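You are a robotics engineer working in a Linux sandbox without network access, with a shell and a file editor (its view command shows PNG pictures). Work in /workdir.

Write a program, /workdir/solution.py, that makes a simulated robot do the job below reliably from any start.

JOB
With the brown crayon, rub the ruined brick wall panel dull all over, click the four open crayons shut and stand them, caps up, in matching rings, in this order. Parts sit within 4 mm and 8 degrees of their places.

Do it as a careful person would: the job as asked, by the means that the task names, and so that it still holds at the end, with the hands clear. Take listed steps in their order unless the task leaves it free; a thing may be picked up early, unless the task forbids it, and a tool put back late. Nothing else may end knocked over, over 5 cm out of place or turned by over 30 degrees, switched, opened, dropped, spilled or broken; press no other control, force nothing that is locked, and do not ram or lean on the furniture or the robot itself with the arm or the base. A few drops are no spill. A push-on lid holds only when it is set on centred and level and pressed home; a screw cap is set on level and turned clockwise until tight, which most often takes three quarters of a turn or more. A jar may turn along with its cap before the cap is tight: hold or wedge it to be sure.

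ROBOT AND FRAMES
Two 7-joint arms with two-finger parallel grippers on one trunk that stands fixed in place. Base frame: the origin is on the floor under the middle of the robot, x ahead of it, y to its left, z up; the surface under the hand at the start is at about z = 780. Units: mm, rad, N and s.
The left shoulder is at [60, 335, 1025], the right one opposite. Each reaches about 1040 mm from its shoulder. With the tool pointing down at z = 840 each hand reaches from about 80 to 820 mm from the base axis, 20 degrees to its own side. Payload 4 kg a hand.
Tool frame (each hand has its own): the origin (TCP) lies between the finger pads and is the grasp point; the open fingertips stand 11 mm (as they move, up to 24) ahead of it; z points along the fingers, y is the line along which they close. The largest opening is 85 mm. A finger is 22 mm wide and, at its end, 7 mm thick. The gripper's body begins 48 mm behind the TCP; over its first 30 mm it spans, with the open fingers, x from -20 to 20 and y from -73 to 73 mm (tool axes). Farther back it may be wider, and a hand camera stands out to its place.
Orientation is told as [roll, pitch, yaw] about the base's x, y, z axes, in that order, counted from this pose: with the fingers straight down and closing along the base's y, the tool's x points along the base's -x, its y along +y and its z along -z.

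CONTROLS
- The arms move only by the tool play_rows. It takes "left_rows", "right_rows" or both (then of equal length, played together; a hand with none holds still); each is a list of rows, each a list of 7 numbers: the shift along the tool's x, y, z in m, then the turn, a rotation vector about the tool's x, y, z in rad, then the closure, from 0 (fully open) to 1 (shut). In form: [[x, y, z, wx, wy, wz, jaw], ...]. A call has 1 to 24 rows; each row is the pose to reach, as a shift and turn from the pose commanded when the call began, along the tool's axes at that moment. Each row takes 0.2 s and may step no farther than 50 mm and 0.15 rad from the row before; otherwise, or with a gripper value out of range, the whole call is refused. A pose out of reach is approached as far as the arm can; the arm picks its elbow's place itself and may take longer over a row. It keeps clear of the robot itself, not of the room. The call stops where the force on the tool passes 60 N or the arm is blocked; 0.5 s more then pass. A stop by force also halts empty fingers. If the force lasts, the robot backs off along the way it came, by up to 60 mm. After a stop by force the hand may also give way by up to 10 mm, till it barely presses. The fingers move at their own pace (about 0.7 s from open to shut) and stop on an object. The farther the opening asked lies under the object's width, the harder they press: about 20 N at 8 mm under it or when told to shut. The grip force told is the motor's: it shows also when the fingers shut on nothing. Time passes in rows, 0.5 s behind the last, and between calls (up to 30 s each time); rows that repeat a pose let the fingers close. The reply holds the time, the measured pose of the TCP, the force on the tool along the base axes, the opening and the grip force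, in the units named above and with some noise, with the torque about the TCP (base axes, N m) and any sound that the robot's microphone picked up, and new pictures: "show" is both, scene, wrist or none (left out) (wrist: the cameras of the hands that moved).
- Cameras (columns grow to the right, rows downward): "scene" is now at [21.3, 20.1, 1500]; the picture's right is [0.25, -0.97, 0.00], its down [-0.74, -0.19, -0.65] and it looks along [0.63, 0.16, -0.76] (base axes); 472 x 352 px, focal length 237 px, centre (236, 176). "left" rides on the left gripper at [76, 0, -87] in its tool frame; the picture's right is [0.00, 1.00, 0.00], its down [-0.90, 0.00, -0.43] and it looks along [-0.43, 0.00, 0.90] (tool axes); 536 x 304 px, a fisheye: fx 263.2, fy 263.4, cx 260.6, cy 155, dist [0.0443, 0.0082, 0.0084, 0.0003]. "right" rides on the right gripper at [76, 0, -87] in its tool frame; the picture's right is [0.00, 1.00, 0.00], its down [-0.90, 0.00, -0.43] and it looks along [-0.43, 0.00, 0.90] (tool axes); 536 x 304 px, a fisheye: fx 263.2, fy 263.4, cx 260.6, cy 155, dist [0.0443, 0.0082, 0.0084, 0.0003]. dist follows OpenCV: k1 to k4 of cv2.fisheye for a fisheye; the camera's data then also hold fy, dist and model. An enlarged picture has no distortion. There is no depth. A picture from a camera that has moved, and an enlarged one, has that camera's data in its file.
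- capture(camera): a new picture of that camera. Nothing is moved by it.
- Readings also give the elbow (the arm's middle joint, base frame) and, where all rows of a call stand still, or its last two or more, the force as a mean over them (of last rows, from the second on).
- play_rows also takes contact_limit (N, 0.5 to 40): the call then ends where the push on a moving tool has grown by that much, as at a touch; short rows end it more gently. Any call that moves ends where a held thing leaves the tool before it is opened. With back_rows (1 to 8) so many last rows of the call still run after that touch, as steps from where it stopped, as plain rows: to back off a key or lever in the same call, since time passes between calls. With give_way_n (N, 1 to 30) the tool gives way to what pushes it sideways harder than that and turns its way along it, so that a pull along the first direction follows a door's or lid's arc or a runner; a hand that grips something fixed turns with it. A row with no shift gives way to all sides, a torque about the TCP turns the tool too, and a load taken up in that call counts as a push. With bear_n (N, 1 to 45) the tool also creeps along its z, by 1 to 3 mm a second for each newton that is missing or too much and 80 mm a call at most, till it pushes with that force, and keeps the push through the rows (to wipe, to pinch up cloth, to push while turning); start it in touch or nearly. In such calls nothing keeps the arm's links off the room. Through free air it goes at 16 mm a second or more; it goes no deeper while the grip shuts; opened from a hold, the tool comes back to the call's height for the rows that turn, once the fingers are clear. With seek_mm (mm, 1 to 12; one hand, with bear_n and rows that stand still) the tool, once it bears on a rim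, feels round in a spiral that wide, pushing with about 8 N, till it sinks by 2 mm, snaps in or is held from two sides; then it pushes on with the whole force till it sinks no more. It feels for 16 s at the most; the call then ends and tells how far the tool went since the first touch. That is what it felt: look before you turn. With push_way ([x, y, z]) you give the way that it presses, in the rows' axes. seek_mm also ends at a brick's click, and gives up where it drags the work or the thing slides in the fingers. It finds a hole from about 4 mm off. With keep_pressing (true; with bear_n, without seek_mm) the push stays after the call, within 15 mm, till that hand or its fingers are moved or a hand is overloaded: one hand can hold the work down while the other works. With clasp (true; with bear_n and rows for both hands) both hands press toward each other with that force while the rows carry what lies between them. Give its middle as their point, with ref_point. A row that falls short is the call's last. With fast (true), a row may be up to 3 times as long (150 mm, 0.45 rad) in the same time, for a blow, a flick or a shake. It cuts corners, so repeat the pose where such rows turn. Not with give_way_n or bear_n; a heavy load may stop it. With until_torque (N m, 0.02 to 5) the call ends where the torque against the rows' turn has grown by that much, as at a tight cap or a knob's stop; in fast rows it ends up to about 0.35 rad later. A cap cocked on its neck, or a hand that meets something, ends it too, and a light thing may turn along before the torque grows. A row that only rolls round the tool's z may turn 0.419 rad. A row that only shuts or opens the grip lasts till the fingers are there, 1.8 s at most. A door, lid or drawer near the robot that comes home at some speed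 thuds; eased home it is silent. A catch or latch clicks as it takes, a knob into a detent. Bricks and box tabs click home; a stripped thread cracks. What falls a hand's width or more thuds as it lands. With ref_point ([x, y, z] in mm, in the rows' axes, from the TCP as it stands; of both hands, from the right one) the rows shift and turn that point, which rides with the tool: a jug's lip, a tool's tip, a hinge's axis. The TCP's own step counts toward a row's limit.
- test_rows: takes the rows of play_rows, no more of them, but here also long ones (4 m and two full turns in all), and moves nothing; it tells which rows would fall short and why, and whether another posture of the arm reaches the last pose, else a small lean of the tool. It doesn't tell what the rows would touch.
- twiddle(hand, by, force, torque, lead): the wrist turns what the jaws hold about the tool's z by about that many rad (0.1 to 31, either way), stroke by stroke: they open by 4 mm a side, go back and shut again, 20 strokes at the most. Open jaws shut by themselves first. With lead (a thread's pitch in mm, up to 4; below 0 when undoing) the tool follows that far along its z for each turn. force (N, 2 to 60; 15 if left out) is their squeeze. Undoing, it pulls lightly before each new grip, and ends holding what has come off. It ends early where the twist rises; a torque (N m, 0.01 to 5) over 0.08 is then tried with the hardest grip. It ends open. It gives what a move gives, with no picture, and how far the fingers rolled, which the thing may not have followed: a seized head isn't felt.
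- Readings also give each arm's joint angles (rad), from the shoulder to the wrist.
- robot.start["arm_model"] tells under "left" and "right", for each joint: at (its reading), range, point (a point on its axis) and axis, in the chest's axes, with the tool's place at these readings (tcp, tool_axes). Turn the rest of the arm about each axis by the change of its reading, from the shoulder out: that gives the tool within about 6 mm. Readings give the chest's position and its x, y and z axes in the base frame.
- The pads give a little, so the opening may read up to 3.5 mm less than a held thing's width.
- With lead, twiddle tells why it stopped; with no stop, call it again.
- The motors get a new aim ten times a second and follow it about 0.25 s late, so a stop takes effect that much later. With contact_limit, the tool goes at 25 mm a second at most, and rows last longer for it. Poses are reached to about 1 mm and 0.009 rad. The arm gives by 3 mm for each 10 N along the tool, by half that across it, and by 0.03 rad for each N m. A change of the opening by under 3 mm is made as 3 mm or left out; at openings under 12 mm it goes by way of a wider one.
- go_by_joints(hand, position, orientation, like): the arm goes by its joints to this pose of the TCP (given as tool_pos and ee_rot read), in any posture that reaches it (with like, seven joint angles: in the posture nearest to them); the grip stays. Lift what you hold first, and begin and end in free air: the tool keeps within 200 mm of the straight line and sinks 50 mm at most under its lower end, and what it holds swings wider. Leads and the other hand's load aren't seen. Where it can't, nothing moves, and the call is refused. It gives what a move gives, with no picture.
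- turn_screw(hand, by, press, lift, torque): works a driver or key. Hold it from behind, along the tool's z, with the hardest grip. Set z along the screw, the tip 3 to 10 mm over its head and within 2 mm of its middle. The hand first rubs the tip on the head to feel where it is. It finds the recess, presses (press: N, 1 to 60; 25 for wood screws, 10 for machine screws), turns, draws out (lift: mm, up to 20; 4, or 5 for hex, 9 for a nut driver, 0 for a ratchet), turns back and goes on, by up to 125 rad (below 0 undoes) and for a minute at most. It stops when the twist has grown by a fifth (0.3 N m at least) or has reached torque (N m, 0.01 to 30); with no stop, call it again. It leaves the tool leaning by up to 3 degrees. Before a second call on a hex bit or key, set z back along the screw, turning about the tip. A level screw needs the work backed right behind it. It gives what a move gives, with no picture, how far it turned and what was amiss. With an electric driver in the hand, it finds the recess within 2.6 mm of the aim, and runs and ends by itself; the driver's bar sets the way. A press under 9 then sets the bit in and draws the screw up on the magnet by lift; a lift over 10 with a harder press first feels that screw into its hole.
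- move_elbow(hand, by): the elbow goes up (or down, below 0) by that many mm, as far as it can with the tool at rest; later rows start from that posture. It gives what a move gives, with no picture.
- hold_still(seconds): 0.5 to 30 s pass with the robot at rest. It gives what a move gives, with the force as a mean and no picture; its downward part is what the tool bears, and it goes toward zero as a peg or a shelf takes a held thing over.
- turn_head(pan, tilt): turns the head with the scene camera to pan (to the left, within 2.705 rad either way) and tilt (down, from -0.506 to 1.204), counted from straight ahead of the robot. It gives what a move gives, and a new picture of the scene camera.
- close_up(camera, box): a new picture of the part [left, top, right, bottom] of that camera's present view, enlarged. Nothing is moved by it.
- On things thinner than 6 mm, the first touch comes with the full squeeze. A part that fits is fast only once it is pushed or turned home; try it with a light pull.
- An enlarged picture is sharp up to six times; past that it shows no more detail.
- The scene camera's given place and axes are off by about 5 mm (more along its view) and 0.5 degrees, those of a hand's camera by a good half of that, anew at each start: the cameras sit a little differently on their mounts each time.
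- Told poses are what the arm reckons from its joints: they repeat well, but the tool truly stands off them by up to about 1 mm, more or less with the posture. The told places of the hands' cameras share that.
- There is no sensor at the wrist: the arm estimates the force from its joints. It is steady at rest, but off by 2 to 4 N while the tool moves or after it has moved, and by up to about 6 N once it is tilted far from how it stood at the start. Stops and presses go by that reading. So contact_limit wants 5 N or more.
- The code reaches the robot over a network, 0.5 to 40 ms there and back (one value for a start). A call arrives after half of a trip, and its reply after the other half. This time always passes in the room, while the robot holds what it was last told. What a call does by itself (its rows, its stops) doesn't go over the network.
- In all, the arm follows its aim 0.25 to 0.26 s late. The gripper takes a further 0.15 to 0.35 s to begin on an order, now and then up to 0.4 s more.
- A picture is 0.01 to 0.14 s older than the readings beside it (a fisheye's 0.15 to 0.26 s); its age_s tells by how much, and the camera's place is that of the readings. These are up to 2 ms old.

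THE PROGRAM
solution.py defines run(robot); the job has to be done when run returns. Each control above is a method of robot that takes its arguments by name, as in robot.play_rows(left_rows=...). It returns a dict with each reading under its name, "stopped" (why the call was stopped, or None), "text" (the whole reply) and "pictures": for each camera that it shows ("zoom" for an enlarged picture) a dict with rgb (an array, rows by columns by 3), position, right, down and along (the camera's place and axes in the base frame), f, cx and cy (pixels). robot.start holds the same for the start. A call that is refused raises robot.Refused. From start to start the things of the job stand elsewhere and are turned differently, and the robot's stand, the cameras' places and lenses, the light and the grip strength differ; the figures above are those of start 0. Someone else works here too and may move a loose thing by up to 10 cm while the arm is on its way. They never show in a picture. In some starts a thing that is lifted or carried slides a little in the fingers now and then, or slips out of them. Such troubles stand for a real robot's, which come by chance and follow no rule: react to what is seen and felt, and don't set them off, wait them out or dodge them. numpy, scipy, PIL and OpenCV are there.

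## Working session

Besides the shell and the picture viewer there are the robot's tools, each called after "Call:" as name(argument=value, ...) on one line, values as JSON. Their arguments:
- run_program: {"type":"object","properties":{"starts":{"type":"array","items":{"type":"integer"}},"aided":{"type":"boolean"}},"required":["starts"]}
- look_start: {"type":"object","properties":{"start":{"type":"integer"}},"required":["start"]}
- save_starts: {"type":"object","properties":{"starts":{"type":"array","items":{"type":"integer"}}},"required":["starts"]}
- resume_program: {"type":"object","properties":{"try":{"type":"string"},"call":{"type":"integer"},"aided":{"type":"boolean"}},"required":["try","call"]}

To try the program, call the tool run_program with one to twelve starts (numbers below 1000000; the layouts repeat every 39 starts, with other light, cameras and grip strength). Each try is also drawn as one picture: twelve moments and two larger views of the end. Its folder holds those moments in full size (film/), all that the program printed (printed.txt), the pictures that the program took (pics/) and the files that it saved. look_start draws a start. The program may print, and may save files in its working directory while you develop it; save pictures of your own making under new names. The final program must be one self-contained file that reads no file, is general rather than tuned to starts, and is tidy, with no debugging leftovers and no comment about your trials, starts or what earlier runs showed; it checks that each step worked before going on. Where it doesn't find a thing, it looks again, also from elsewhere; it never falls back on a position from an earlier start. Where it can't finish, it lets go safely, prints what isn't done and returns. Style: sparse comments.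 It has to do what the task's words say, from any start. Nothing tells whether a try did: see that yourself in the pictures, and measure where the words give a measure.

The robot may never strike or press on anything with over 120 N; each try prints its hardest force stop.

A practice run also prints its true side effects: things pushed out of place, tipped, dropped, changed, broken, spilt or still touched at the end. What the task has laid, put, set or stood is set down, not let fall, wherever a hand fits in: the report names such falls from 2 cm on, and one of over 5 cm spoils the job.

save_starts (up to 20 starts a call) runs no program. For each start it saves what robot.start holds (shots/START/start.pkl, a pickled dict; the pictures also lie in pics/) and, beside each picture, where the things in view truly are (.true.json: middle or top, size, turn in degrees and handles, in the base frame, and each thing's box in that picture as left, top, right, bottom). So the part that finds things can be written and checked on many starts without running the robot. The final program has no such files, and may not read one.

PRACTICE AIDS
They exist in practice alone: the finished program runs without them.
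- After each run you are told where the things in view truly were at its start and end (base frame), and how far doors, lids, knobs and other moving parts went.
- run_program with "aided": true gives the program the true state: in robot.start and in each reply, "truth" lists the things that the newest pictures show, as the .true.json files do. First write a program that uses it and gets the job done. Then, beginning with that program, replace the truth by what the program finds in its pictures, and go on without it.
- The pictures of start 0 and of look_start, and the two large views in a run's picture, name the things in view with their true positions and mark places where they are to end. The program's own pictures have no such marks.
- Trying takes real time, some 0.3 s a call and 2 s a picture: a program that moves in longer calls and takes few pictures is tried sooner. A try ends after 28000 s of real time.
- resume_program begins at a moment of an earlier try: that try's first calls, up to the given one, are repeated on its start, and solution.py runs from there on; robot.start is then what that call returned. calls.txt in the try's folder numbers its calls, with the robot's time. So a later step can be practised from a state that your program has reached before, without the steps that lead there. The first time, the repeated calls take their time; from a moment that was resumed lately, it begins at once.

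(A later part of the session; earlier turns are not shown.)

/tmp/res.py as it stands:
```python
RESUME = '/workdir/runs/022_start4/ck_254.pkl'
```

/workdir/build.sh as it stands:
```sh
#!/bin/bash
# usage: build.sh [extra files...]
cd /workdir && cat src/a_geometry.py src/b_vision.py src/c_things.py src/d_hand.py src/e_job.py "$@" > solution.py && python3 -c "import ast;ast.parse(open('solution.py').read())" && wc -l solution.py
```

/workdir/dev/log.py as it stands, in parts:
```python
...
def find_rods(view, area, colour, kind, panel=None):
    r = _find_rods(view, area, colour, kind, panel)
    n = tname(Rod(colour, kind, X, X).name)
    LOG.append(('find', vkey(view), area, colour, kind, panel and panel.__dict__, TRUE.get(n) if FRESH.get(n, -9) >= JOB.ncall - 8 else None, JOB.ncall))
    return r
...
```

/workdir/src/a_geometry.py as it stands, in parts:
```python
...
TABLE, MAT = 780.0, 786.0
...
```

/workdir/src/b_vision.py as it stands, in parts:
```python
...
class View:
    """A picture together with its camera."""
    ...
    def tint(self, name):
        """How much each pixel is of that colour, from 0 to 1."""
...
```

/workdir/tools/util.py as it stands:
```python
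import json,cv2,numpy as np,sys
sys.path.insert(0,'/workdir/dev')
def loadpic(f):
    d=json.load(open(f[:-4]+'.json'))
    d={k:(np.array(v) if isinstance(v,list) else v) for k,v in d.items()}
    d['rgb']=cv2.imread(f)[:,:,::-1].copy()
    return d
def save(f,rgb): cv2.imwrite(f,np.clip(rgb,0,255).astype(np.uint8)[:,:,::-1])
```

```bash
cd /workdir && cat dev/log.py; cat tools/res.sh; ls runs; for s in 41 45 46; do echo "=== $s"; grep -n "stand_up\|Trouble\|SHORT" runs/024_start$s/printed.txt | cut -c1-220 | head -24; done
```

```text
# ================= development logging
import pickle, sys, time, traceback
np.set_printoptions(precision=1, suppress=True, linewidth=200)
LOG = []
TRUE = {}; FRESH = {}
NAMES = {'panel': 'ruined brick wall panel', 'stand': 'crayon stand'}
def tname(n): return NAMES.get(n, n.replace(' cap', ' crayon cap'))
def say(job, *a): print(f"[{job.ncall} {job.readings['clock']:.0f}s]", *a)
_call = Job.call
def call(self, control, **kw):
    self.ncall = getattr(self, 'ncall', 0) + 1
    if control == 'go_by_joints': self.q0 = np.array(self.readings[kw['hand'] + '_joint angles'])
    if self.readings['clock'] > 2300 or COUNT['look'] > 26 or COUNT['trouble'] > 9: raise SystemExit('dev budget')
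    r = _call(self, control, **kw)
    for t in r.get('truth') or []: TRUE[t['name']] = t; FRESH[t['name']] = self.ncall
    if control == 'go_by_joints': say(self, 'joints', kw['hand'], self.q0, '->', np.array(r[kw['hand'] + '_joint angles']))
    if r.get('heard'): say(self, 'heard', r['heard'])
    if r.get('stopped') and 'contact_limit' not in kw: say(self, 'STOP', r['stopped'])
    if control == 'test_rows' and 'every row is in reach' not in r['text'].lower(): say(self, 'noreach', r['text'][:150].replace('\n', ' '))
    return r
Job.call = call
COUNT = Counter()
_play = Hand.play
def play(self, poses, **k):
    try: return _play(self, poses, **k)
    except Trouble as t:
        if 'get there' in str(t) and not k: say(self.job, 'SHORT', self.name, 'at', self.pos, 'for', poses[-1][0], 'q', self.reading('joint angles'), [f.name for f in traceback.extract_stack()[-7:-1]])
        raise
Hand.play = play
def rod_err(rod, R=np.eye(3)):
    t = TRUE.get(tname(rod.name))
    if not t: return ''
    k = TRUE.get(rod.colour + ' crayon twist knob') if rod.kind != 'cap' else None
    return f"err {R.T @ (rod.centre - t['centre'])}" + (f" axerr {R.T @ (rod.axis - k['axis']) * 57}" if k else f" tilt {t['tilt']}/{math.degrees(math.acos(abs(rod.axis[2]))):.0f} yaw {t['yaw']}")
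def wrap(cls, name, after=None, before=None):
    f = getattr(cls, name)
    def g(self, *a, **k):
        if before: before(self, *a, **k)
        r = f(self, *a, **k)
        if after: after(self, r, *a, **k)
        return r
    setattr(cls, name, g)
def thing_err(job, name, hand):
    th = job.places.get(name); t = TRUE.get(tname(name))
    if th is None or name in job.doubted: return 'NOT FOUND'
    if isinstance(th, Rod): return f"{th.centre} {'UP' if th.upright else round(math.degrees(bearing(th.axis)))} " + rod_err(th, hand.rot)
    return f"{th.centre} " + (f"{math.degrees(th.angle):.1f}" if name == 'panel' else '') + (f" err {(th.centre - t['centre'])[:2]}" if t else '')
wrap(Job, 'note', lambda j, r, name, th: say(j, 'note', name, getattr(th, 'kind', ''), thing_err(j, name, j.left)) if sys._getframe(2).f_code.co_name == 'search' else None)
wrap(Job, 'look_down', before=lambda *a: COUNT.update(['look']))
wrap(Job, 'let_go', before=lambda *a: COUNT.update(['trouble']))
wrap(Job, 'push_cap_home', before=lambda j: say(j, '  q', j.left.reading('joint angles'), j.right.reading('joint angles')))
wrap(Job, 'check_wax', before=lambda j, h: say(j, '  q', j.left.reading('joint angles'), j.right.reading('joint angles')))
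wrap(Job, 'watch', lambda j, r, ring: say(j, '  q', j.left.reading('joint angles'), j.right.reading('joint angles')))
SCORES = []
wrap(Job, 'judge', lambda j, r, name, hand, p: SCORES.append(f'{r[0]:.2f}'))
def scores():
    s = ' '.join(SCORES[-4:]); SCORES.clear(); return 'sc ' + s
wrap(Job, 'look_again', before=lambda *a: SCORES.clear())
wrap(Job, 'look_again', lambda j, r, hand, name: say(j, 'look', hand.name, name, r, scores(), thing_err(j, name, hand)))
wrap(Job, 'panel_stays', lambda j, r, hand: say(j, 'stays', r, thing_err(j, 'panel', hand)))
wrap(Job, 'close_on', lambda j, r, hand, rod, grip: say(j, 'took', hand.name, rod.name, 'roll', grip.roll, 'gap', hand.gap, hand.reading('gripper_force'), hand.held.centre, hand.held.axis * 10, 'q', hand.reading('joint angles')))
wrap(Hand, 'calibrate', lambda h, r: say(h.job, 'calib', h.name, h.camera_shift, 'q', h.reading('joint angles')))
wrap(Hand, 'feel', lambda h, r, p, R, *a: say(h.job, '  feel', h.name, bool(r['stopped']), 'short', h.pos - p, 'z', round(h.pos[2], 1), 'F', h.before, h.reading('ft_force'), f"mouth {h.job.mouth():.1f} FL {h.job.left.reading('ft_force')}" if h.job.left.held and h.job.right.held else ''))
BEAR = []
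wrap(Hand, 'bear', lambda h, r, poses, f, **k: BEAR.append(f"{h.pos[2]:.1f}/{h.reading('ft_force')[2]:.0f}"))
def flush(h, *a):
    if BEAR: say(h.job, '  bear', ' '.join(BEAR)); BEAR.clear()
wrap(Hand, 'lift', before=flush)
def pre(h, *a): h.before = h.reading('ft_force')
wrap(Hand, 'feel', before=pre)
for n in ('rub', 'cap', 'stand_up', 'let_go', 'lay'):
    wrap(Job, n, before=lambda j, *a, n=n: say(j, '==', n, getattr(a[0], 'name', a[0]) if a else ''))
def vkey(v):
    return ({k: x for k, x in v.data.items() if k != 'rgb'}, int(np.asarray(v.data['rgb'])[::16, ::16].astype(int).sum()), v.eye,
            v.rgb.sum((0, 1), dtype=float) * 255 / np.asarray(v.data['rgb'], float).sum((0, 1)))
_find_rods = find_rods
def find_rods(view, area, colour, kind, panel=None):
    r = _find_rods(view, area, colour, kind, panel)
    n = tname(Rod(colour, kind, X, X).name)
    LOG.append(('find', vkey(view), area, colour, kind, panel and panel.__dict__, TRUE.get(n) if FRESH.get(n, -9) >= JOB.ncall - 8 else None, JOB.ncall))
    return r
_fit_held = fit_held
CHEAT = False
def true_held(held, p, R):
    t = TRUE.get(tname(held.name))
    if not t or FRESH.get(t['name'], -9) < JOB.ncall - 1: return None
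    ax = R @ held.axis
    k = TRUE.get(held.colour + ' crayon twist knob') if held.kind != 'cap' else None
    if k and FRESH[k['name']] >= JOB.ncall - 1: a = np.array(k['axis'], float)
    else:
        ti, ya = math.radians(t['tilt']), math.radians(t['yaw'])
        cands = [s * (math.sin(ti) * level(ya + q * math.pi / 2) + math.cos(ti) * UP) for s in (1, -1) for q in range(4)]
        a = max(cands, key=lambda c: c @ ax)
        if held.kind != 'cap' and abs(a @ ax) < 0.9: a = ax
        if held.kind == 'cap' or not k: a = flat(unit(flat(ax))) * math.sqrt(1 - a[2] ** 2) + a[2] * UP
    return replace(held, centre=np.array(t['centre'], float), axis=unit(a)).carried(R.T, -R.T @ p)
def diff(a, b):
    """slide, sink at the pads, lateral, tilt, swing"""
    sink = np.cross(b.axis, Y); s = (PAD_MIDDLE - b.centre) @ b.axis
    d = a.at(s) - b.at(s)
    return np.array([d @ b.axis, d @ sink, d[1], 57.3 * (a.axis - b.axis) @ sink, 57.3 * (a.axis - b.axis)[1]])
def fit_held(held, p, R, views, search=True):
    score, new = _fit_held(held, p, R, views, search)
    true = true_held(held, p, R)
    note = f"prior-true {diff(held, true)} fit-true {diff(new, true)}" if true else f"fit-prior {diff(new, held)}"
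    if KEEP: LOG.append(('held', held.__dict__, p, R, [vkey(v) for v in views], search, true and true.__dict__, JOB.ncall))
    if CHEAT and true and (score < 0.3 or np.abs(diff(new, true) / [2.5, 2, 2, 2.5, 2.5]).max() > 1):
        note += ' CHEAT'; new = true; s0 = score; score = 1.0; note += f' {s0:.2f}'
    say(JOB, f"   held {held.name} n{len(views)} sc {score:.2f}", note, (TRUE.get('brown crayon stick') or {}).get('now', '') if held.colour == 'brown' else '')
    return score, new
_fit_ring = fit_ring
def fit_ring(views, centre, colour):
    score, new = _fit_ring(views, centre, colour)
    T = TRUE.get('crayon stand')
    LOG.append(('ring', [vkey(v) for v in views], centre, colour, T, JOB.ncall))
    err = ''
    if T:
        rings = [np.array(T['centre']) + 35.36 * level(math.radians(T['yaw'] + 45 + 90 * k)) for k in range(4)]
        err = min((new - r for r in rings), key=np.linalg.norm)[:2]
    print(f"   ring {colour} n{len(views)} sc {score:.2f} {new[:2]} d {(new - centre)[:2]} err {err}")
    return score, new
_standing = standing_likeness
def standing_likeness(view, crayon):
    s = _standing(view, crayon); print(f'   standing {crayon.colour} {s:.2f}', rod_err(crayon)); return s
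KEEP = True
RESUME = None
def enc(t): return t and (type(t).__name__, t.__dict__)
def dec(t): return t and globals()[t[0]](**t[1])
def checkpoint(j):
    st = dict(places={k: enc(v) for k, v in j.places.items()}, blocked=[enc(b) for b in j.blocked],
              views=[(v.data, v.eye) for v in j.table_views],
              hands=[dict(jaw=h.jaw, lens=h.lens, camera_shift=h.camera_shift, gains=h.gains) for h in j.hands], held=[enc(h.held) for h in j.hands],
              strokes=[j.strokes[h] for h in j.hands], rubbed=[h.name for h in j.rubbed], plain={k: getattr(j, k) for k in ('doubted', 'shut', 'stood', 'ncall', 'mistakes')})
    pickle.dump(st, open(f'ck_{j.ncall}.pkl', 'wb'))
def restore(robot, f):
    st = pickle.load(open(f, 'rb'))
    robot.start['pictures'] = dict(left=None, right=None)
    j = Job(robot)
    j.places = {k: dec(v) for k, v in st['places'].items()}; j.blocked = [dec(b) for b in st['blocked']]
    j.table_views = [View(d, e - np.array(d['position'])) for d, e in st['views']]
    for h, d, held, n in zip(j.hands, st['hands'], st['held'], st['strokes']):
        h.__dict__.update(d); h.held = dec(held); j.strokes[h] = n
    j.rubbed = {h for h in j.hands if h.name in st['rubbed']}; j.__dict__.update(st['plain'])
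    return j
for n in ('rub', 'cap', 'stand_up'):
    wrap(Job, n, before=lambda j, *a: checkpoint(j))
def tweak(job): pass
def run(robot):
    global JOB
    if RESUME: JOB = restore(robot, RESUME)
    else: JOB = Job(robot); JOB.ncall = 0
    try:
        tweak(JOB)
        JOB.work()
    except (Exception, SystemExit):
        traceback.print_exc(file=__import__('sys').stdout, limit=-3)
    say(JOB, 'END', [h.name for h in JOB.rubbed], JOB.shut, JOB.stood)
    if KEEP: pickle.dump(LOG, open('log.pkl', 'wb'))
#!/bin/bash
# usage: res.sh run call [extra]
echo "RESUME = '/workdir/runs/$1/ck_$2.pkl'" > /tmp/res.py; r=$1; shift; shift
/workdir/build.sh dev/log.py /tmp/res.py "$@"
003_start1
004_start0
005_start0
006_start0
007_start0
008_start0
009_start1
010_start1
011_start3
012_start3
013_start3
014_start3
015_start0
015_start17
015_start2
015_start20
015_start23
015_start33
015_start5
015_start8
016_start4
017_start4
018_start4
019_start4
020_start4
021_start4
022_start4
023_start4
024_start39
024_start41
024_start45
024_start46
=== 41
83:[266 590s] SHORT right at [361.8 -94.9 861.3] for [ 355.6 -114.2  871.3] q [-0.8  1.4 -1.5  2.5 -0.9 -0.6  2.7] ['work', 'try_to', 'g', 'g', 'cap', 'move']
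84:Trouble: the right hand did not get there: it fell short.
182:[541 989s] == stand_up green
192:[564 1022s] SHORT left at [689.  138.3 940.5] for [720.7 120.1 941.4] q [ 0.3  0.6 -0.2  1.6  0.9  0.5  1.8] ['work', 'try_to', 'g', 'g', 'stand_up', 'travel']
193:Trouble: the left hand did not get there: it fell short.
199:[579 1062s] == stand_up green
209:[603 1096s] SHORT left at [584.4  70.  945. ] for [720.5 120.  941.8] q [ 0.6  0.5 -0.1  1.9  1.5  0.6  0. ] ['work', 'try_to', 'g', 'g', 'stand_up', 'travel']
210:Trouble: the left hand did not get there: it fell short.
214:[606 1100s] SHORT right at [ 599.8   10.  1020.6] for [ 370. -340.  930.] q [ 0.3  0.5 -0.5  1.5  0.6  0.7  2.3] ['g', 'let_go', 'g', 'lay', 'rest', 'travel']
215:Trouble: the right hand did not get there: stopped in row 6 (left hand): the force on the tool passed its limit at 67 N (the readings are from after the stop) (hand on the other arm); the commanded pose is now the me
221:[621 1136s] == stand_up green
231:[645 1170s] SHORT left at [582.5  70.5 944. ] for [720.3 119.9 941.1] q [ 0.6  0.5 -0.1  1.9  1.5  0.6  0. ] ['work', 'try_to', 'g', 'g', 'stand_up', 'travel']
232:Trouble: the left hand did not get there: it fell short.
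236:[648 1173s] SHORT right at [ 599.     3.1 1018.9] for [ 370. -340.  930.] q [ 0.3  0.5 -0.6  1.5  0.6  0.8  2.3] ['g', 'let_go', 'g', 'lay', 'rest', 'travel']
237:Trouble: the right hand did not get there: stopped in row 6 (right hand): the force on the tool passed its limit at 71 N (the readings are from after the stop) (hand on the other arm); the commanded pose is now the m
243:[663 1210s] == stand_up green
253:[688 1244s] SHORT left at [584.8  70.  945.1] for [720.1 119.9 941.5] q [ 0.6  0.5 -0.1  1.9  1.5  0.6  0. ] ['work', 'try_to', 'g', 'g', 'stand_up', 'travel']
254:Trouble: the left hand did not get there: it fell short.
258:[691 1247s] SHORT right at [ 600.     8.7 1021.3] for [ 370. -340.  930.] q [ 0.3  0.5 -0.6  1.5  0.7  0.7  2.3] ['g', 'let_go', 'g', 'lay', 'rest', 'travel']
259:Trouble: the right hand did not get there: stopped in row 6 (left hand): the force on the tool passed its limit at 66 N (the readings are from after the stop) (hand on the other arm); the commanded pose is now the me
263:[694 1252s] SHORT right at [ 562.3  -61.7 1031.3] for [ 370. -340.  930.] q [ 0.1  0.4 -0.6  1.6  0.5  0.8  2.2] ['g', 'let_go', 'g', 'lay', 'rest', 'travel']
264:Trouble: the right hand did not get there: stopped in row 7 (left hand): the force on the tool passed its limit at 60 N (the readings are from after the stop); the commanded pose is now the measured one.
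=== 45
99:Trouble: the brown cap did not click.
229:[669 1144s] == stand_up green
239:[692 1176s] SHORT left at [685.2 222.5 944.1] for [722.5 221.7 941.8] q [0.2 0.5 0.  1.7 0.3 0.3 2.5] ['work', 'try_to', 'g', 'g', 'stand_up', 'travel']
240:Trouble: the left hand did not get there: it fell short.
243:[695 1183s] SHORT right at [ 383.4 -292.2  947. ] for [ 370. -340.  930.] q [ 0.7  0.1  0.7  2.1 -0.1  0.9  2.3] ['g', 'let_go', 'g', 'lay', 'rest', 'travel']
244:Trouble: the right hand did not get there: it fell short.
250:[709 1222s] == stand_up green
260:[733 1256s] SHORT left at [578.8 156.6 941.1] for [721.8 221.8 941.8] q [ 0.4  0.4 -0.2  2.1  1.7  0.5 -0.2] ['work', 'try_to', 'g', 'g', 'stand_up', 'travel']
261:Trouble: the left hand did not get there: it fell short.
267:[748 1292s] == stand_up green
277:[773 1328s] SHORT left at [576.9 156.7 942.6] for [721.9 221.5 942.5] q [ 0.4  0.4 -0.2  2.1  1.7  0.5 -0.2] ['work', 'try_to', 'g', 'g', 'stand_up', 'travel']
278:Trouble: the left hand did not get there: it fell short.
284:[788 1363s] == stand_up green
294:[814 1400s] SHORT left at [578.6 156.6 942.1] for [721.7 221.4 942.1] q [ 0.4  0.4 -0.2  2.1  1.7  0.5 -0.2] ['work', 'try_to', 'g', 'g', 'stand_up', 'travel']
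295:Trouble: the left hand did not get there: it fell short.
301:[829 1436s] == stand_up green
311:[854 1471s] SHORT left at [576.9 156.1 941.8] for [721.8 221.5 941.9] q [ 0.4  0.4 -0.2  2.1  1.7  0.5 -0.2] ['work', 'try_to', 'g', 'g', 'stand_up', 'travel']
312:Trouble: the left hand did not get there: it fell short.
=== 46
193:[578 1045s] == stand_up green
203:[601 1078s] SHORT left at [634.6 220.4 944.4] for [669.4 219.5 942. ] q [ 0.2  0.4 -0.1  1.9  0.7  0.2  2.1] ['work', 'try_to', 'g', 'g', 'stand_up', 'travel']
204:Trouble: the left hand did not get there: it fell short.
210:[616 1120s] == stand_up green
220:[640 1154s] SHORT left at [520.4 142.5 941. ] for [669.8 219.3 941.7] q [ 0.5  0.4 -0.2  2.2  1.7  0.6 -0.6] ['work', 'try_to', 'g', 'g', 'stand_up', 'travel']
221:Trouble: the left hand did not get there: it fell short.
227:[654 1188s] == stand_up green
237:[679 1222s] SHORT left at [520.5 142.7 940.2] for [670.7 219.4 942.1] q [ 0.5  0.4 -0.2  2.2  1.7  0.6 -0.6] ['work', 'try_to', 'g', 'g', 'stand_up', 'travel']
238:Trouble: the left hand did not get there: it fell short.
244:[693 1256s] == stand_up green
254:[717 1290s] SHORT left at [521.  141.8 940.4] for [670.3 219.5 941.7] q [ 0.5  0.4 -0.2  2.2  1.7  0.6 -0.6] ['work', 'try_to', 'g', 'g', 'stand_up', 'travel']
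255:Trouble: the left hand did not get there: it fell short.
261:[731 1324s] == stand_up green
271:[755 1358s] SHORT left at [520.8 142.  940.1] for [670.2 219.5 941.8] q [ 0.5  0.4 -0.2  2.2  1.7  0.6 -0.6] ['work', 'try_to', 'g', 'g', 'stand_up', 'travel']
272:Trouble: the left hand did not get there: it fell short.
278:[769 1392s] == stand_up green
288:[793 1425s] SHORT left at [520.2 141.2 940.9] for [670.3 219.3 942.2] q [ 0.5  0.4 -0.2  2.2  1.7  0.6 -0.6] ['work', 'try_to', 'g', 'g', 'stand_up', 'travel']
289:Trouble: the left hand did not get there: it fell short.
```

```bash
cd /workdir && sed -n 180,216p runs/024_start41/printed.txt | cut -c1-260; ls runs/024_start41 | head -30; ls runs/024_start41/film; sed -n 560,566p runs/024_start41/calls.txt | cut -c1-300
```

```text
[535 981s]    held red crayon n1 sc 0.99 prior-true [ 0.9 -1.8  1.1  0.1 -1. ] fit-true [-1.2 -0.1 -0.7  2.  -0.6] 
[537 984s]   feel left True short [ 0.7 -1.  14.7] z 805.8 F [-3.8  0.3 -0.2] [-2.7 -1.1  0. ] 
[541 989s] == stand_up green
[547 998s] look left green crayon True sc 0.75 [362.6 301.6 787.5] 45 err [-0.2 -0.  -0.9] axerr [0.2 0.1 0.2]
[551 1006s]   feel left True short [-0.6 -0.4  7.4] z 804.3 F [-0.1 -2.1 -0.4] [-1.3 -3.   0. ] 
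[554 1010s] took left green crayon roll 0.0 gap 14.4 23.6 [ 3.1  0.  28.5] [-7.  -0.  -7.1] q [-0.7  0.9 -0.6  1.7  0.   1.3  2.4]
[556 1010s] noreach right hand would fall short: row 8, 9, 10 (row 8: joint 7 at its end (1 is at the shoulder); short by 6.0 mm and 0.611 rad; another posture of the arm
[557 1010s] noreach right hand would fall short: row 8, 9, 10 (row 8: joint 7 at its end (1 is at the shoulder); short by 8.0 mm and 0.716 rad; another posture of the arm
[558 1010s] noreach right hand would fall short: row 7, 8, 9, 10 (row 7: joint 7 at its end (1 is at the shoulder); short by 10.0 mm and 0.838 rad; another posture of the
[559 1010s] noreach right hand would fall short: row 7, 8, 9, 10 (row 7: joint 7 at its end (1 is at the shoulder); short by 10.0 mm and 0.942 rad; another posture of the
[562 1017s]   q [-0.7  0.9 -0.6  1.7  0.   1.3  2.5] [ 0.4  0.6 -0.5  1.4  0.7  0.8  2.5]
   ring green n1 sc 1.00 [738.5 121.9] d [2.  1.8] err [3.5 1.9]
[564 1022s] SHORT left at [689.  138.3 940.5] for [720.7 120.1 941.4] q [ 0.3  0.6 -0.2  1.6  0.9  0.5  1.8] ['work', 'try_to', 'g', 'g', 'stand_up', 'travel']
Trouble: the left hand did not get there: it fell short.
[564 1022s] == let_go 
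[566 1024s] == lay left
[571 1040s]    held green crayon n1 sc 0.90 prior-true [ 0.2 -0.3  0.4 -0.1  0. ] fit-true [ 0.7 -0.4 -0.2  0.3  0.4] 
[573 1043s]   feel left True short [ 0.7 -1.  13.8] z 805.3 F [ 1.  -1.8  0.6] [-0.7 -0.9  1.4] 
[579 1062s] joints left [ 1.6  0.3  0.2  2.1  1.   0.9 -2. ] -> [-0.   0.1  0.   1.7 -0.   1.4  2.2]
[579 1062s] == stand_up green
[585 1071s] look left green crayon True sc 0.80 [370.   -1.1 787.5] 179 err [-1.   0.1 -1.8] axerr [ 0.  -0.2  0. ]
[589 1080s]   feel left True short [-0.3 -0.3  7.3] z 804.2 F [-0.3 -0.3  0.1] [-1.7 -2.3  0.2] 
[592 1083s] took left green crayon roll 0.0 gap 14.4 23.8 [ 3.5 -0.  28.8] [-7.1  0.  -7.1] q [ 1.3  0.7 -0.1  2.2  1.6  0.8 -2.8]
[594 1083s] noreach right hand would fall short: row 8, 9, 10 (row 8: joint 7 at its end (1 is at the shoulder); short by 6.0 mm and 0.611 rad; another posture of the arm
[595 1083s] noreach right hand would fall short: row 8, 9, 10 (row 8: joint 7 at its end (1 is at the shoulder); short by 8.0 mm and 0.733 rad; another posture of the arm
[596 1083s] noreach right hand would fall short: row 7, 8, 9, 10 (row 7: joint 7 at its end (1 is at the shoulder); short by 9.0 mm and 0.838 rad; another posture of the 
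[597 1083s] noreach right hand would fall short: row 7, 8, 9, 10 (row 7: joint 7 at its end (1 is at the shoulder); short by 11.0 mm and 0.942 rad; another posture of the
[600 1089s]   q [ 1.3  0.7 -0.1  2.2  1.6  0.8 -2.8] [ 0.3  0.6 -0.6  1.4  0.7  0.8  2.5]
   ring green n1 sc 1.00 [738.3 121.8] d [-0.2 -0.1] err [3.3 1.8]
[603 1096s] SHORT left at [584.4  70.  945. ] for [720.5 120.  941.8] q [ 0.6  0.5 -0.1  1.9  1.5  0.6  0. ] ['work', 'try_to', 'g', 'g', 'stand_up', 'travel']
Trouble: the left hand did not get there: it fell short.
[603 1096s] == let_go 
[605 1098s] == lay left
[606 1100s] STOP stopped in row 6 (left hand): the force on the tool passed its limit at 67 N (the readings are from after the stop) (hand on the other arm); the commanded pose is now the measured one
[606 1100s] SHORT right at [ 599.8   10.  1020.6] for [ 370. -340.  930.] q [ 0.3  0.5 -0.5  1.5  0.6  0.7  2.3] ['g', 'let_go', 'g', 'lay', 'rest', 'travel']
Trouble: the right hand did not get there: stopped in row 6 (left hand): the force on the tool passed its limit at 67 N (the readings are from after the stop) (hand on the other arm); the commanded pose is now the measured one.
[606 1100s] == let_go 
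calls.txt
ck_128.pkl
ck_213.pkl
ck_278.pkl
ck_368.pkl
ck_44.pkl
ck_457.pkl
ck_541.pkl
ck_579.pkl
ck_621.pkl
ck_663.pkl
film
film.png
log.pkl
pics
printed.txt
solution.py
00_0s.png
01_38s.png
02_92s.png
03_140s.png
04_206s.png
05_298s.png
06_467s.png
07_643s.png
08_794s.png
09_929s.png
10_1149s.png
11_1288s.png
560 1010.5 s test_rows
561 1016.0 s play_rows
562 1016.9 s play_rows
563 1016.9 s close_up
564 1022.0 s play_rows
565 1023.1 s play_rows
566 1024.2 s play_rows
```

View /workdir/runs/024_start41/film.png

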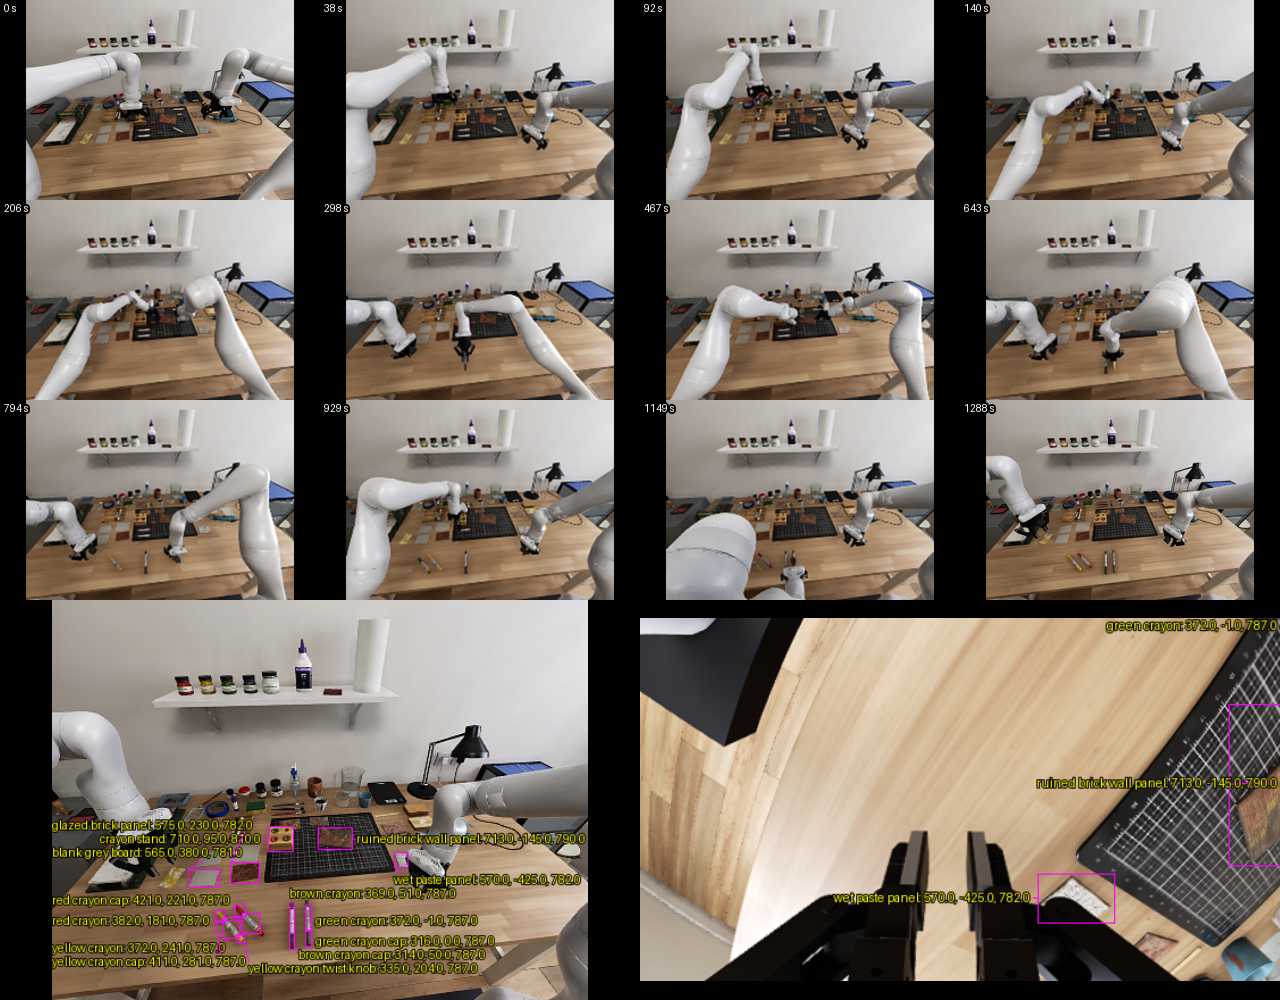

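```bash
cd /workdir && grep -v "  feel\|  bear\|  q \[" runs/024_start39/printed.txt | cut -c1-200 | sed -n 1,70p; ls runs/024_start39/pics | sed -n 60,130p | tr '\n' ' '
```

```text
[3 8s] calib left [ 2.6  1.2 -4.6] q [ 0.1  0.3 -0.7  2.2  0.3  0.7  2. ]
[9 20s] calib right [-1.4  2.2  4.1] q [ 0.3  0.3 -0.4  2.2  0.2  0.7  2.2]
[17 34s] note stand  [660.7 293.9 834. ]  err [ 0.7 -1.1]
[18 34s] note panel  [664.1  53.5 793. ] 75.8 err [ 0.1 -1.5]
[19 34s] note brown crayon open [529.7  -6.3 793.5] 51 err [ 0.4 -2.3  0.5] axerr [ 0.2 -0.  -0. ]
[20 34s] note green crayon open [499.8 264.3 793.5] -90 err [ 0.2 -0.7  0.5] axerr [-0. -0.  0.]
[21 34s] note red crayon open [555.3 264.3 793.5] -90 err [-0.3 -0.7  0.5] axerr [ 0.3  0.  -0. ]
[22 34s] note brown cap cap [633.6 -99.7 793.5] 117 err [-3.6 -9.7 12.5] tilt 0/90 yaw -90.0
[23 34s] note yellow cap cap [701.  -63.  793.5] -88 err [-1.  -3.   0.5] tilt 90/90 yaw 90.0
[24 34s] note green cap cap [515.2 138.2 793.5] -89 err [-0.2 -1.8  0.5] tilt 90/90 yaw 90.0
[25 34s] note red cap cap [631.2 188.5 793.5] -90 err [-1.2 -1.5  0.5] tilt 90/90 yaw 90.0
[30 67s] note yellow crayon open [778.6 -71.  793.5] -90 err [-1.1 -3.5  0.5] tilt 90/90 yaw 0.0
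[30 67s] == rub right
[36 78s] look right brown crayon True sc 0.94 [528.7  -5.3 793.5] 51 err [-1.7 -0.2 -1. ] axerr [-0.1 -0.3 -0.1]
[43 89s] took right brown crayon roll 0.0 gap 14.5 22.4 [-18.6   0.    6.7] [ 7.1 -0.   7. ] q [-0.2  1.  -1.   2.1 -0.7 -0.5  1.5]
[48 100s] look left panel True sc 0.86 [663.7  55.3 793. ] 75.9 err [-0.3  0.3]
[53 108s] stays True [664.5  58.4 793. ] 75.5 err [0.5 3.4]
[56 113s]    held brown crayon n1 sc 0.87 prior-true [-0.9  0.4 -0.1  0.1  0.5] fit-true [-0.4  0.7 -0.  -1.7  0.3] 28.0
[71 158s] stays True [663.9  54.9 793. ] 76.0 err [-0.1 -0.1]
[72 158s]    held brown crayon n1 sc 0.68 prior-true [ 1.5  0.1 -0.9  0.1  0.8] fit-true [-0.1  0.9 -0.4 -1.4  0.1] 27.4
[87 202s] stays True [663.9  54.9 793. ] 76.1 err [-0.1 -0.1]
[88 202s]    held brown crayon n1 sc 0.64 prior-true [ 3.2 -0.7 -0.3  0.8  1. ] fit-true [ 0.4 -0.1 -0.5 -1.9 -0. ] 27.0
[103 247s] stays True [664.2  54.7 793. ] 76.0 err [ 0.2 -0.3]
[104 248s] == lay right
[108 259s]    held brown crayon n1 sc 1.00 prior-true [ 4.9 -1.1  0.5 -1.1  1.1] fit-true [-0.7 -2.   0.2 -0.   0.4] 25.7
[114 267s] == rub left
[120 278s] look left brown crayon True sc 0.90 [370.2  49.9 787.5] -179 err [ 0.2 -0.1 -0.5] axerr [-0.  -0.8 -0. ]
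[127 289s] took left brown crayon roll 0.0 gap 14.5 23.0 [-18.5   0.    7.2] [ 7.1 -0.   7.1] q [ 0.1  1.1 -0.7  1.3  0.1  1.5  2.3]
[132 300s] look right panel True sc 0.98 [663.4  53.4 793. ] 75.5 err [-0.6 -1.6]
[137 309s] stays True [663.8  54.1 793. ] 75.5 err [-0.2 -0.9]
[141 319s]    held brown crayon n1 sc 0.75 prior-true [-0.9 -0.2 -0.2  0.2  0.2] fit-true [-1.4 -1.2 -0.8  0.2  0. ] 25.7
[156 364s] stays True [663.6  53.8 793. ] 75.7 err [-0.4 -1.2]
[157 364s]    held brown crayon n1 sc 0.65 prior-true [ 1.6 -0.3 -0.1  0.8  1. ] fit-true [-0.5  0.1 -0.8 -0.8  0.1] 25.3
[172 409s] stays True [663.8  54.1 793. ] 75.6 err [-0.2 -0.9]
[173 409s]    held brown crayon n1 sc 0.67 prior-true [ 3.4  0.2 -0.7 -0.4  1.3] fit-true [-1.   0.5 -0.8 -1.2 -0.4] 25.2
[188 454s] stays True [663.8  53.9 793. ] 75.7 err [-1.2 -1.1]
[189 455s] == lay left
[195 474s]    held brown crayon n1 sc 1.00 prior-true [ 5.8 -0.6  0.3 -0.6  1.3] fit-true [-0.3 -2.3 -0.1  1.1 -0.3] 25.1
[201 481s] == cap brown
[208 493s] look right brown cap False sc 0.85 [630.1 -91.2 806. ] UP err [-1.1 -0.4  0. ] tilt 0/0 yaw -90.0
[214 497s] look right brown cap False sc 0.00 0.38 NOT FOUND
[218 503s] note brown cap cap [632.2 -91.  806. ] UP err [-0.4 -2.4  0. ] tilt 0/0 yaw -90.0
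[225 510s] look right brown cap False sc 0.00 0.00 0.37 NOT FOUND
[229 516s] note brown cap cap [632.2 -91.  806. ] UP err [-0.4 -2.4  0. ] tilt 0/0 yaw -90.0
[235 522s] look right brown cap False sc 0.00 0.38 NOT FOUND
Trouble: the brown cap does not lie still.
[235 522s] == let_go 
[240 536s] joints left [-1.2  0.4 -1.5  1.9  0.4  1.2  1.7] -> [-0.2  0.1 -0.2  1.7  0.   1.4  2.2]
[240 536s] == cap brown
[245 542s] note brown cap cap [632.2 -90.8 806. ] UP err [-0.6 -2.3 -0. ] tilt 0/0 yaw -90.0
[252 548s] look right brown cap False sc 0.00 0.00 NOT FOUND
[256 554s] note brown cap cap [632.2 -91.  806. ] UP err [-0.4 -2.4 -0. ] tilt 0/0 yaw -90.0
[262 560s] look right brown cap False sc 0.00 0.42 NOT FOUND
[266 566s] note brown cap cap [632.2 -91.  806. ] UP err [-0.4 -2.4 -0. ] tilt 0/0 yaw -90.0
[272 572s] look right brown cap False sc 0.00 0.34 NOT FOUND
[276 578s] note brown cap cap [632.2 -91.  806. ] UP err [-0.4 -2.4 -0. ] tilt 0/0 yaw -90.0
[283 584s] look right brown cap False sc 0.00 0.39 0.39 NOT FOUND
Trouble: the brown cap does not lie still.
[283 584s] == let_go 
[285 589s] == cap brown
[291 599s] note brown cap cap [632. -91. 806.] UP err [-0.2 -2.2 -0. ] tilt 0/0 yaw -90.0
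[299 605s] look right brown cap False sc 0.00 0.03 0.38 NOT FOUND
[303 612s] note brown cap cap [632.2 -90.8 806. ] UP err [-0.6 -2.3 -0. ] tilt 0/0 yaw -90.0
[310 618s] look right brown cap False sc 0.00 0.19 0.38 NOT FOUND
[314 624s] note brown cap cap [632.  -90.8 806. ] UP err [-0.4 -2.1 -0. ] tilt 0/0 yaw -90.0
[320 630s] look right brown cap False sc 0.00 0.39 NOT FOUND
[324 636s] note brown cap cap [632.  -90.8 806. ] UP err [-0.4 -2.1 -0. ] tilt 0/0 yaw -90.0
[331 642s] look right brown cap False sc 0.00 0.00 0.36 NOT FOUND
Trouble: the brown cap does not lie still.
[331 642s] == let_go 
151_zoom.png 164_zoom.json 164_zoom.png 169_right.json 169_right.png 174_zoom.json 174_zoom.png 191_right.json 191_right.png 192_zoom.json 192_zoom.png 209_right.json 209_right.png 210_zoom.json 210_zoom.png 227_right.json 227_right.png 235_zoom.json 235_zoom.png 249_zoom.json 249_zoom.png 253_zoom.json 253_zoom.png 254_right.json 254_right.png 255_zoom.json 255_zoom.png 258_right.json 258_right.png 259_zoom.json 259_zoom.png 263_zoom.json 263_zoom.png 264_right.json 264_right.png 265_zoom.json 265_zoom.png 266_zoom.json 266_zoom.png 269_right.json 269_right.png 270_zoom.json 270_zoom.png 275_zoom.json 275_zoom.png 276_right.json 276_right.png 277_zoom.json 277_zoom.png 286_right.json 286_right.png 287_zoom.json 287_zoom.png 293_zoom.json 293_zoom.png 294_right.json 294_right.png 295_zoom.json 295_zoom.png 298_right.json 298_right.png 299_zoom.json 299_zoom.png 303_zoom.json 303_zoom.png 304_right.json 304_right.png 305_zoom.json 305_zoom.png 308_right.json 308_right.png 
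```

```bash
cd /workdir && cat tools/lib.py tools/mont.py tools/pv.py tools/ed.py
```

```text
import sys,pickle,time,glob
sys.path[:0]=['/workdir/tools','/workdir/dev']
exec(''.join(open('/workdir/src/'+f).read() for f in ('a_geometry.py','b_vision.py','c_things.py')))
from util import loadpic, save
np.set_printoptions(precision=2,suppress=True,linewidth=170)
def held_logs(run):
    out=[]
    for e in pickle.load(open(f'/workdir/runs/{run}/log.pkl','rb')):
        if e[0]!='held': continue
        _,h,p,R,vs,search,T=e
        views=[]
        for data,eye,gl,gr in vs:
            v=View(data,eye-np.array(data['position']),1.0); views.append(v)
        out.append((Rod(**h),p,R,views,search,T))
    return out
def true_rod(rod,T):
    n=rod.name.replace(' cap',' crayon cap'); t=T.get(n)
    if not t: return None
    k=T.get(rod.colour+' crayon twist knob')
    ax=np.array(k['axis'],float) if k and rod.kind!='cap' else rod.axis
    return replace(rod,centre=np.array(t['centre'],float),axis=unit(ax))
def draw(view,pts,img,col,sc=1):
    for u,v in view.pixel(pts): cv2.circle(img,(int(round((u+.5)*sc-.5)),int(round((v+.5)*sc-.5))),1,col,-1)
_IDX={}
def getview(run,key):
    data,chk,eye,gains=key
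    if run not in _IDX:
        _IDX[run]={int(cv2.imread(f)[::16,::16].astype(int).sum()):f for f in glob.glob(f'/workdir/runs/{run}/pics/*.png')}
    f=_IDX[run][chk]
    v=View(dict(data,rgb=cv2.imread(f)[:,:,::-1].copy()),eye-np.array(data['position']),gains); v.file=f
    return v
def logs(run,kind): return [e[1:] for e in pickle.load(open(f'/workdir/runs/{run}/log.pkl','rb')) if e[0]==kind]
import sys,cv2,numpy as np
out=sys.argv[1]; cols=int(sys.argv[2]); sc=float(sys.argv[3]); fs=sys.argv[4:]
ims=[cv2.imread(f) for f in fs]
ims=[cv2.resize(i,None,fx=sc,fy=sc,interpolation=cv2.INTER_CUBIC if sc>1 else cv2.INTER_AREA) for i in ims]
H=max(i.shape[0] for i in ims);W=max(i.shape[1] for i in ims)
rows=(len(ims)+cols-1)//cols
M=np.zeros((H*rows,W*cols,3),np.uint8)
for k,i in enumerate(ims):
    y,x=k//cols*H,k%cols*W
    M[y:y+i.shape[0],x:x+i.shape[1]]=i
    cv2.putText(M,fs[k].split('/')[-1][:-4],(x+3,y+14),0,0.45,(0,255,255),1)
cv2.imwrite(out,M)
exec(open('/workdir/tools/lib.py').read())
import json,os
run=sys.argv[1]; cx,cy,ang=map(float,sys.argv[2].split(',')); names=sys.argv[3:]
P=Panel(np.array([cx,cy,793.]),math.radians(ang))
u,v=np.meshgrid(np.arange(85,-85,-0.5),np.arange(65,-65,-0.5))
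ims=[]
for n in names:
    pic=loadpic(f'/workdir/runs/{run}/pics/{n}.png'); V=View(pic)
    im=np.uint8(np.clip(V.sample(V.rgb,P.at(u,v)),0,1)*255).copy()
    cv2.putText(im,n,(2,12),0,0.45,(255,255,0),1)
    ims.append(im)
while len(ims)%4: ims.append(ims[0]*0)
cv2.imwrite('/tmp/pv.png',np.vstack([np.hstack(ims[i:i+4]) for i in range(0,len(ims),4)])[:,:,::-1])
A,B,C,D,J=['/workdir/src/'+f for f in ('a_geometry.py','b_vision.py','c_things.py','d_hand.py','e_job.py')]
def sub(f,a,b):
    s=open(f).read(); assert s.count(a)==1,(f,s.count(a),a); open(f,'w').write(s.replace(a,b))
def between(f,a,b,new):
    """replace from a up to (not including) b; b None = end"""
    s=open(f).read(); assert s.count(a)==1,(f,s.count(a),a); i=s.index(a); j=s.index(b,i+1) if b else len(s)
    open(f,'w').write(s[:i]+new+s[j:])
```

```bash
cd /workdir/runs/024_start39/pics && python3 /workdir/tools/mont.py /tmp/m.png 3 0.8 249_zoom.png 253_zoom.png 254_right.png 255_zoom.png 258_right.png 259_zoom.png
```

```text
(no output)
```

View /tmp/m.png

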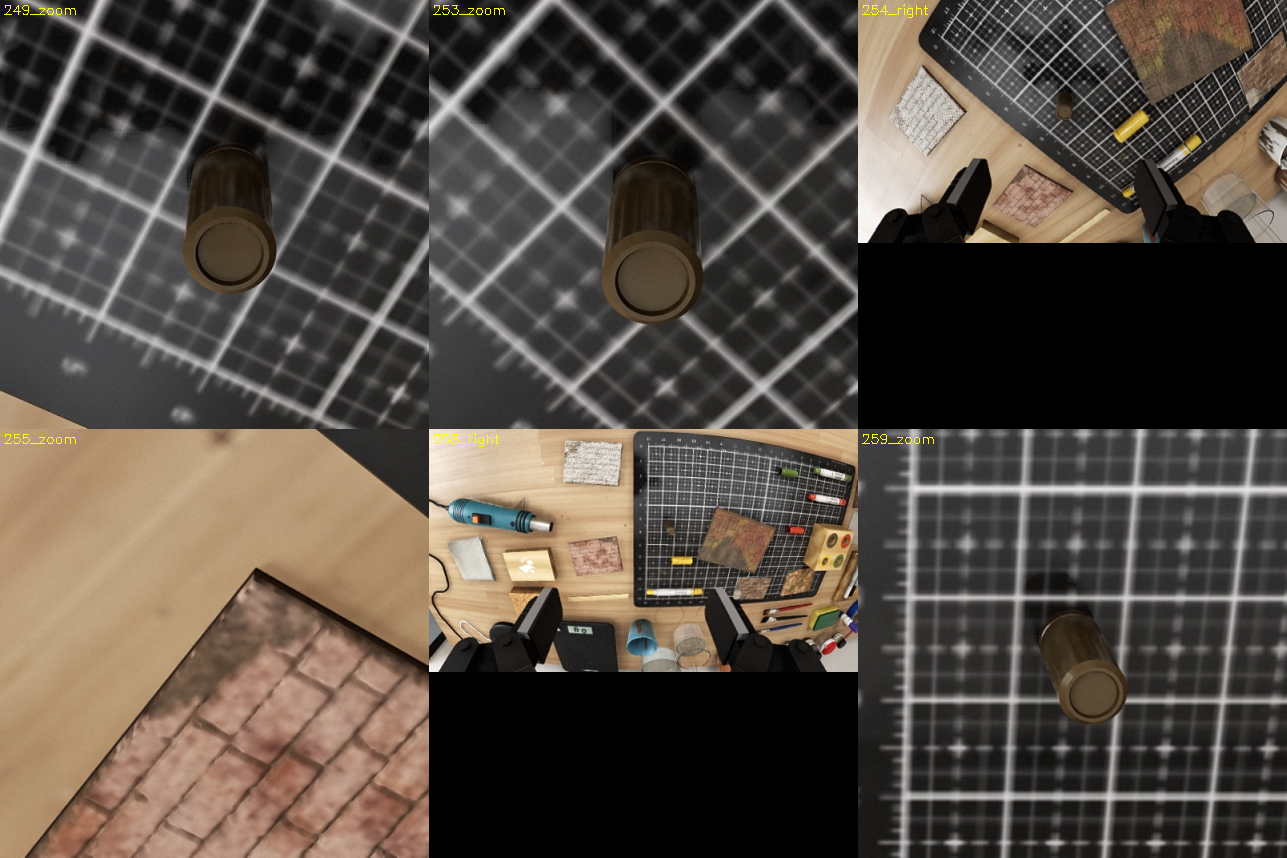

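```bash
cd /workdir && cat > /tmp/t.py <<'E'
exec(open('/workdir/tools/lib.py').read())
ims=[]
for n in ('249_zoom','253_zoom','259_zoom'):
    V=View(loadpic(f'/workdir/runs/024_start39/pics/{n}.png'))
    print(n,V.rgb.shape,V.data['f'],V.eye, 2 * int(30 * V.data['f'] / max(V.eye[2] - MAT, 150)) + 1)
    ims.append(np.uint8(255*V.tint('brown')))
    print(sorted([(round(float(s),2),r.centre,r.upright) for s,r in find_rods(V,(585,675,-135,-45),'brown','cap')],key=lambda t:-t[0])[:2])
cv2.imwrite('/tmp/m.png',np.hstack(ims))
E
python3 /tmp/t.py; python3 tools/pv.py 024_start39 664,55,76 $(ls runs/024_start39/pics | grep -E "_(left|right).png" | sed 's/.png//' | awk -F_ '$1+0>20 && $1+0<260' | head -12); ls runs/024_start39/pics | grep -E "_(left|right).png" | head -20 | tr '\n' ' '
```

```text
249_zoom (536, 536, 3) 1280.3 [601.6 -37.2 981.2] 393
[(0.84, array([628., -92., 806.]), np.True_), (0.6, array([628.5 , -92.67, 793.5 ]), np.False_)]
253_zoom (536, 536, 3) 1518.8 [582.2 -41.5 993.6] 439
[(0.8, array([629., -93., 806.]), np.True_), (0.51, array([628.41, -91.15, 793.5 ]), np.False_)]
259_zoom (536, 536, 3) 1999.5 [ 513.2 -149.8 1157.3] 323
[(0.96, array([631.75, -92.5 , 806.  ]), np.True_), (0.65, array([636.73, -90.  , 793.5 ]), np.False_)]
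000_left.png 000_right.png 007_left.png 015_right.png 021_left.png 038_right.png 068_left.png 092_left.png 112_left.png 131_left.png 169_right.png 191_right.png 209_right.png 227_right.png 254_right.png 258_right.png 264_right.png 269_right.png 276_right.png 286_right.png 
```

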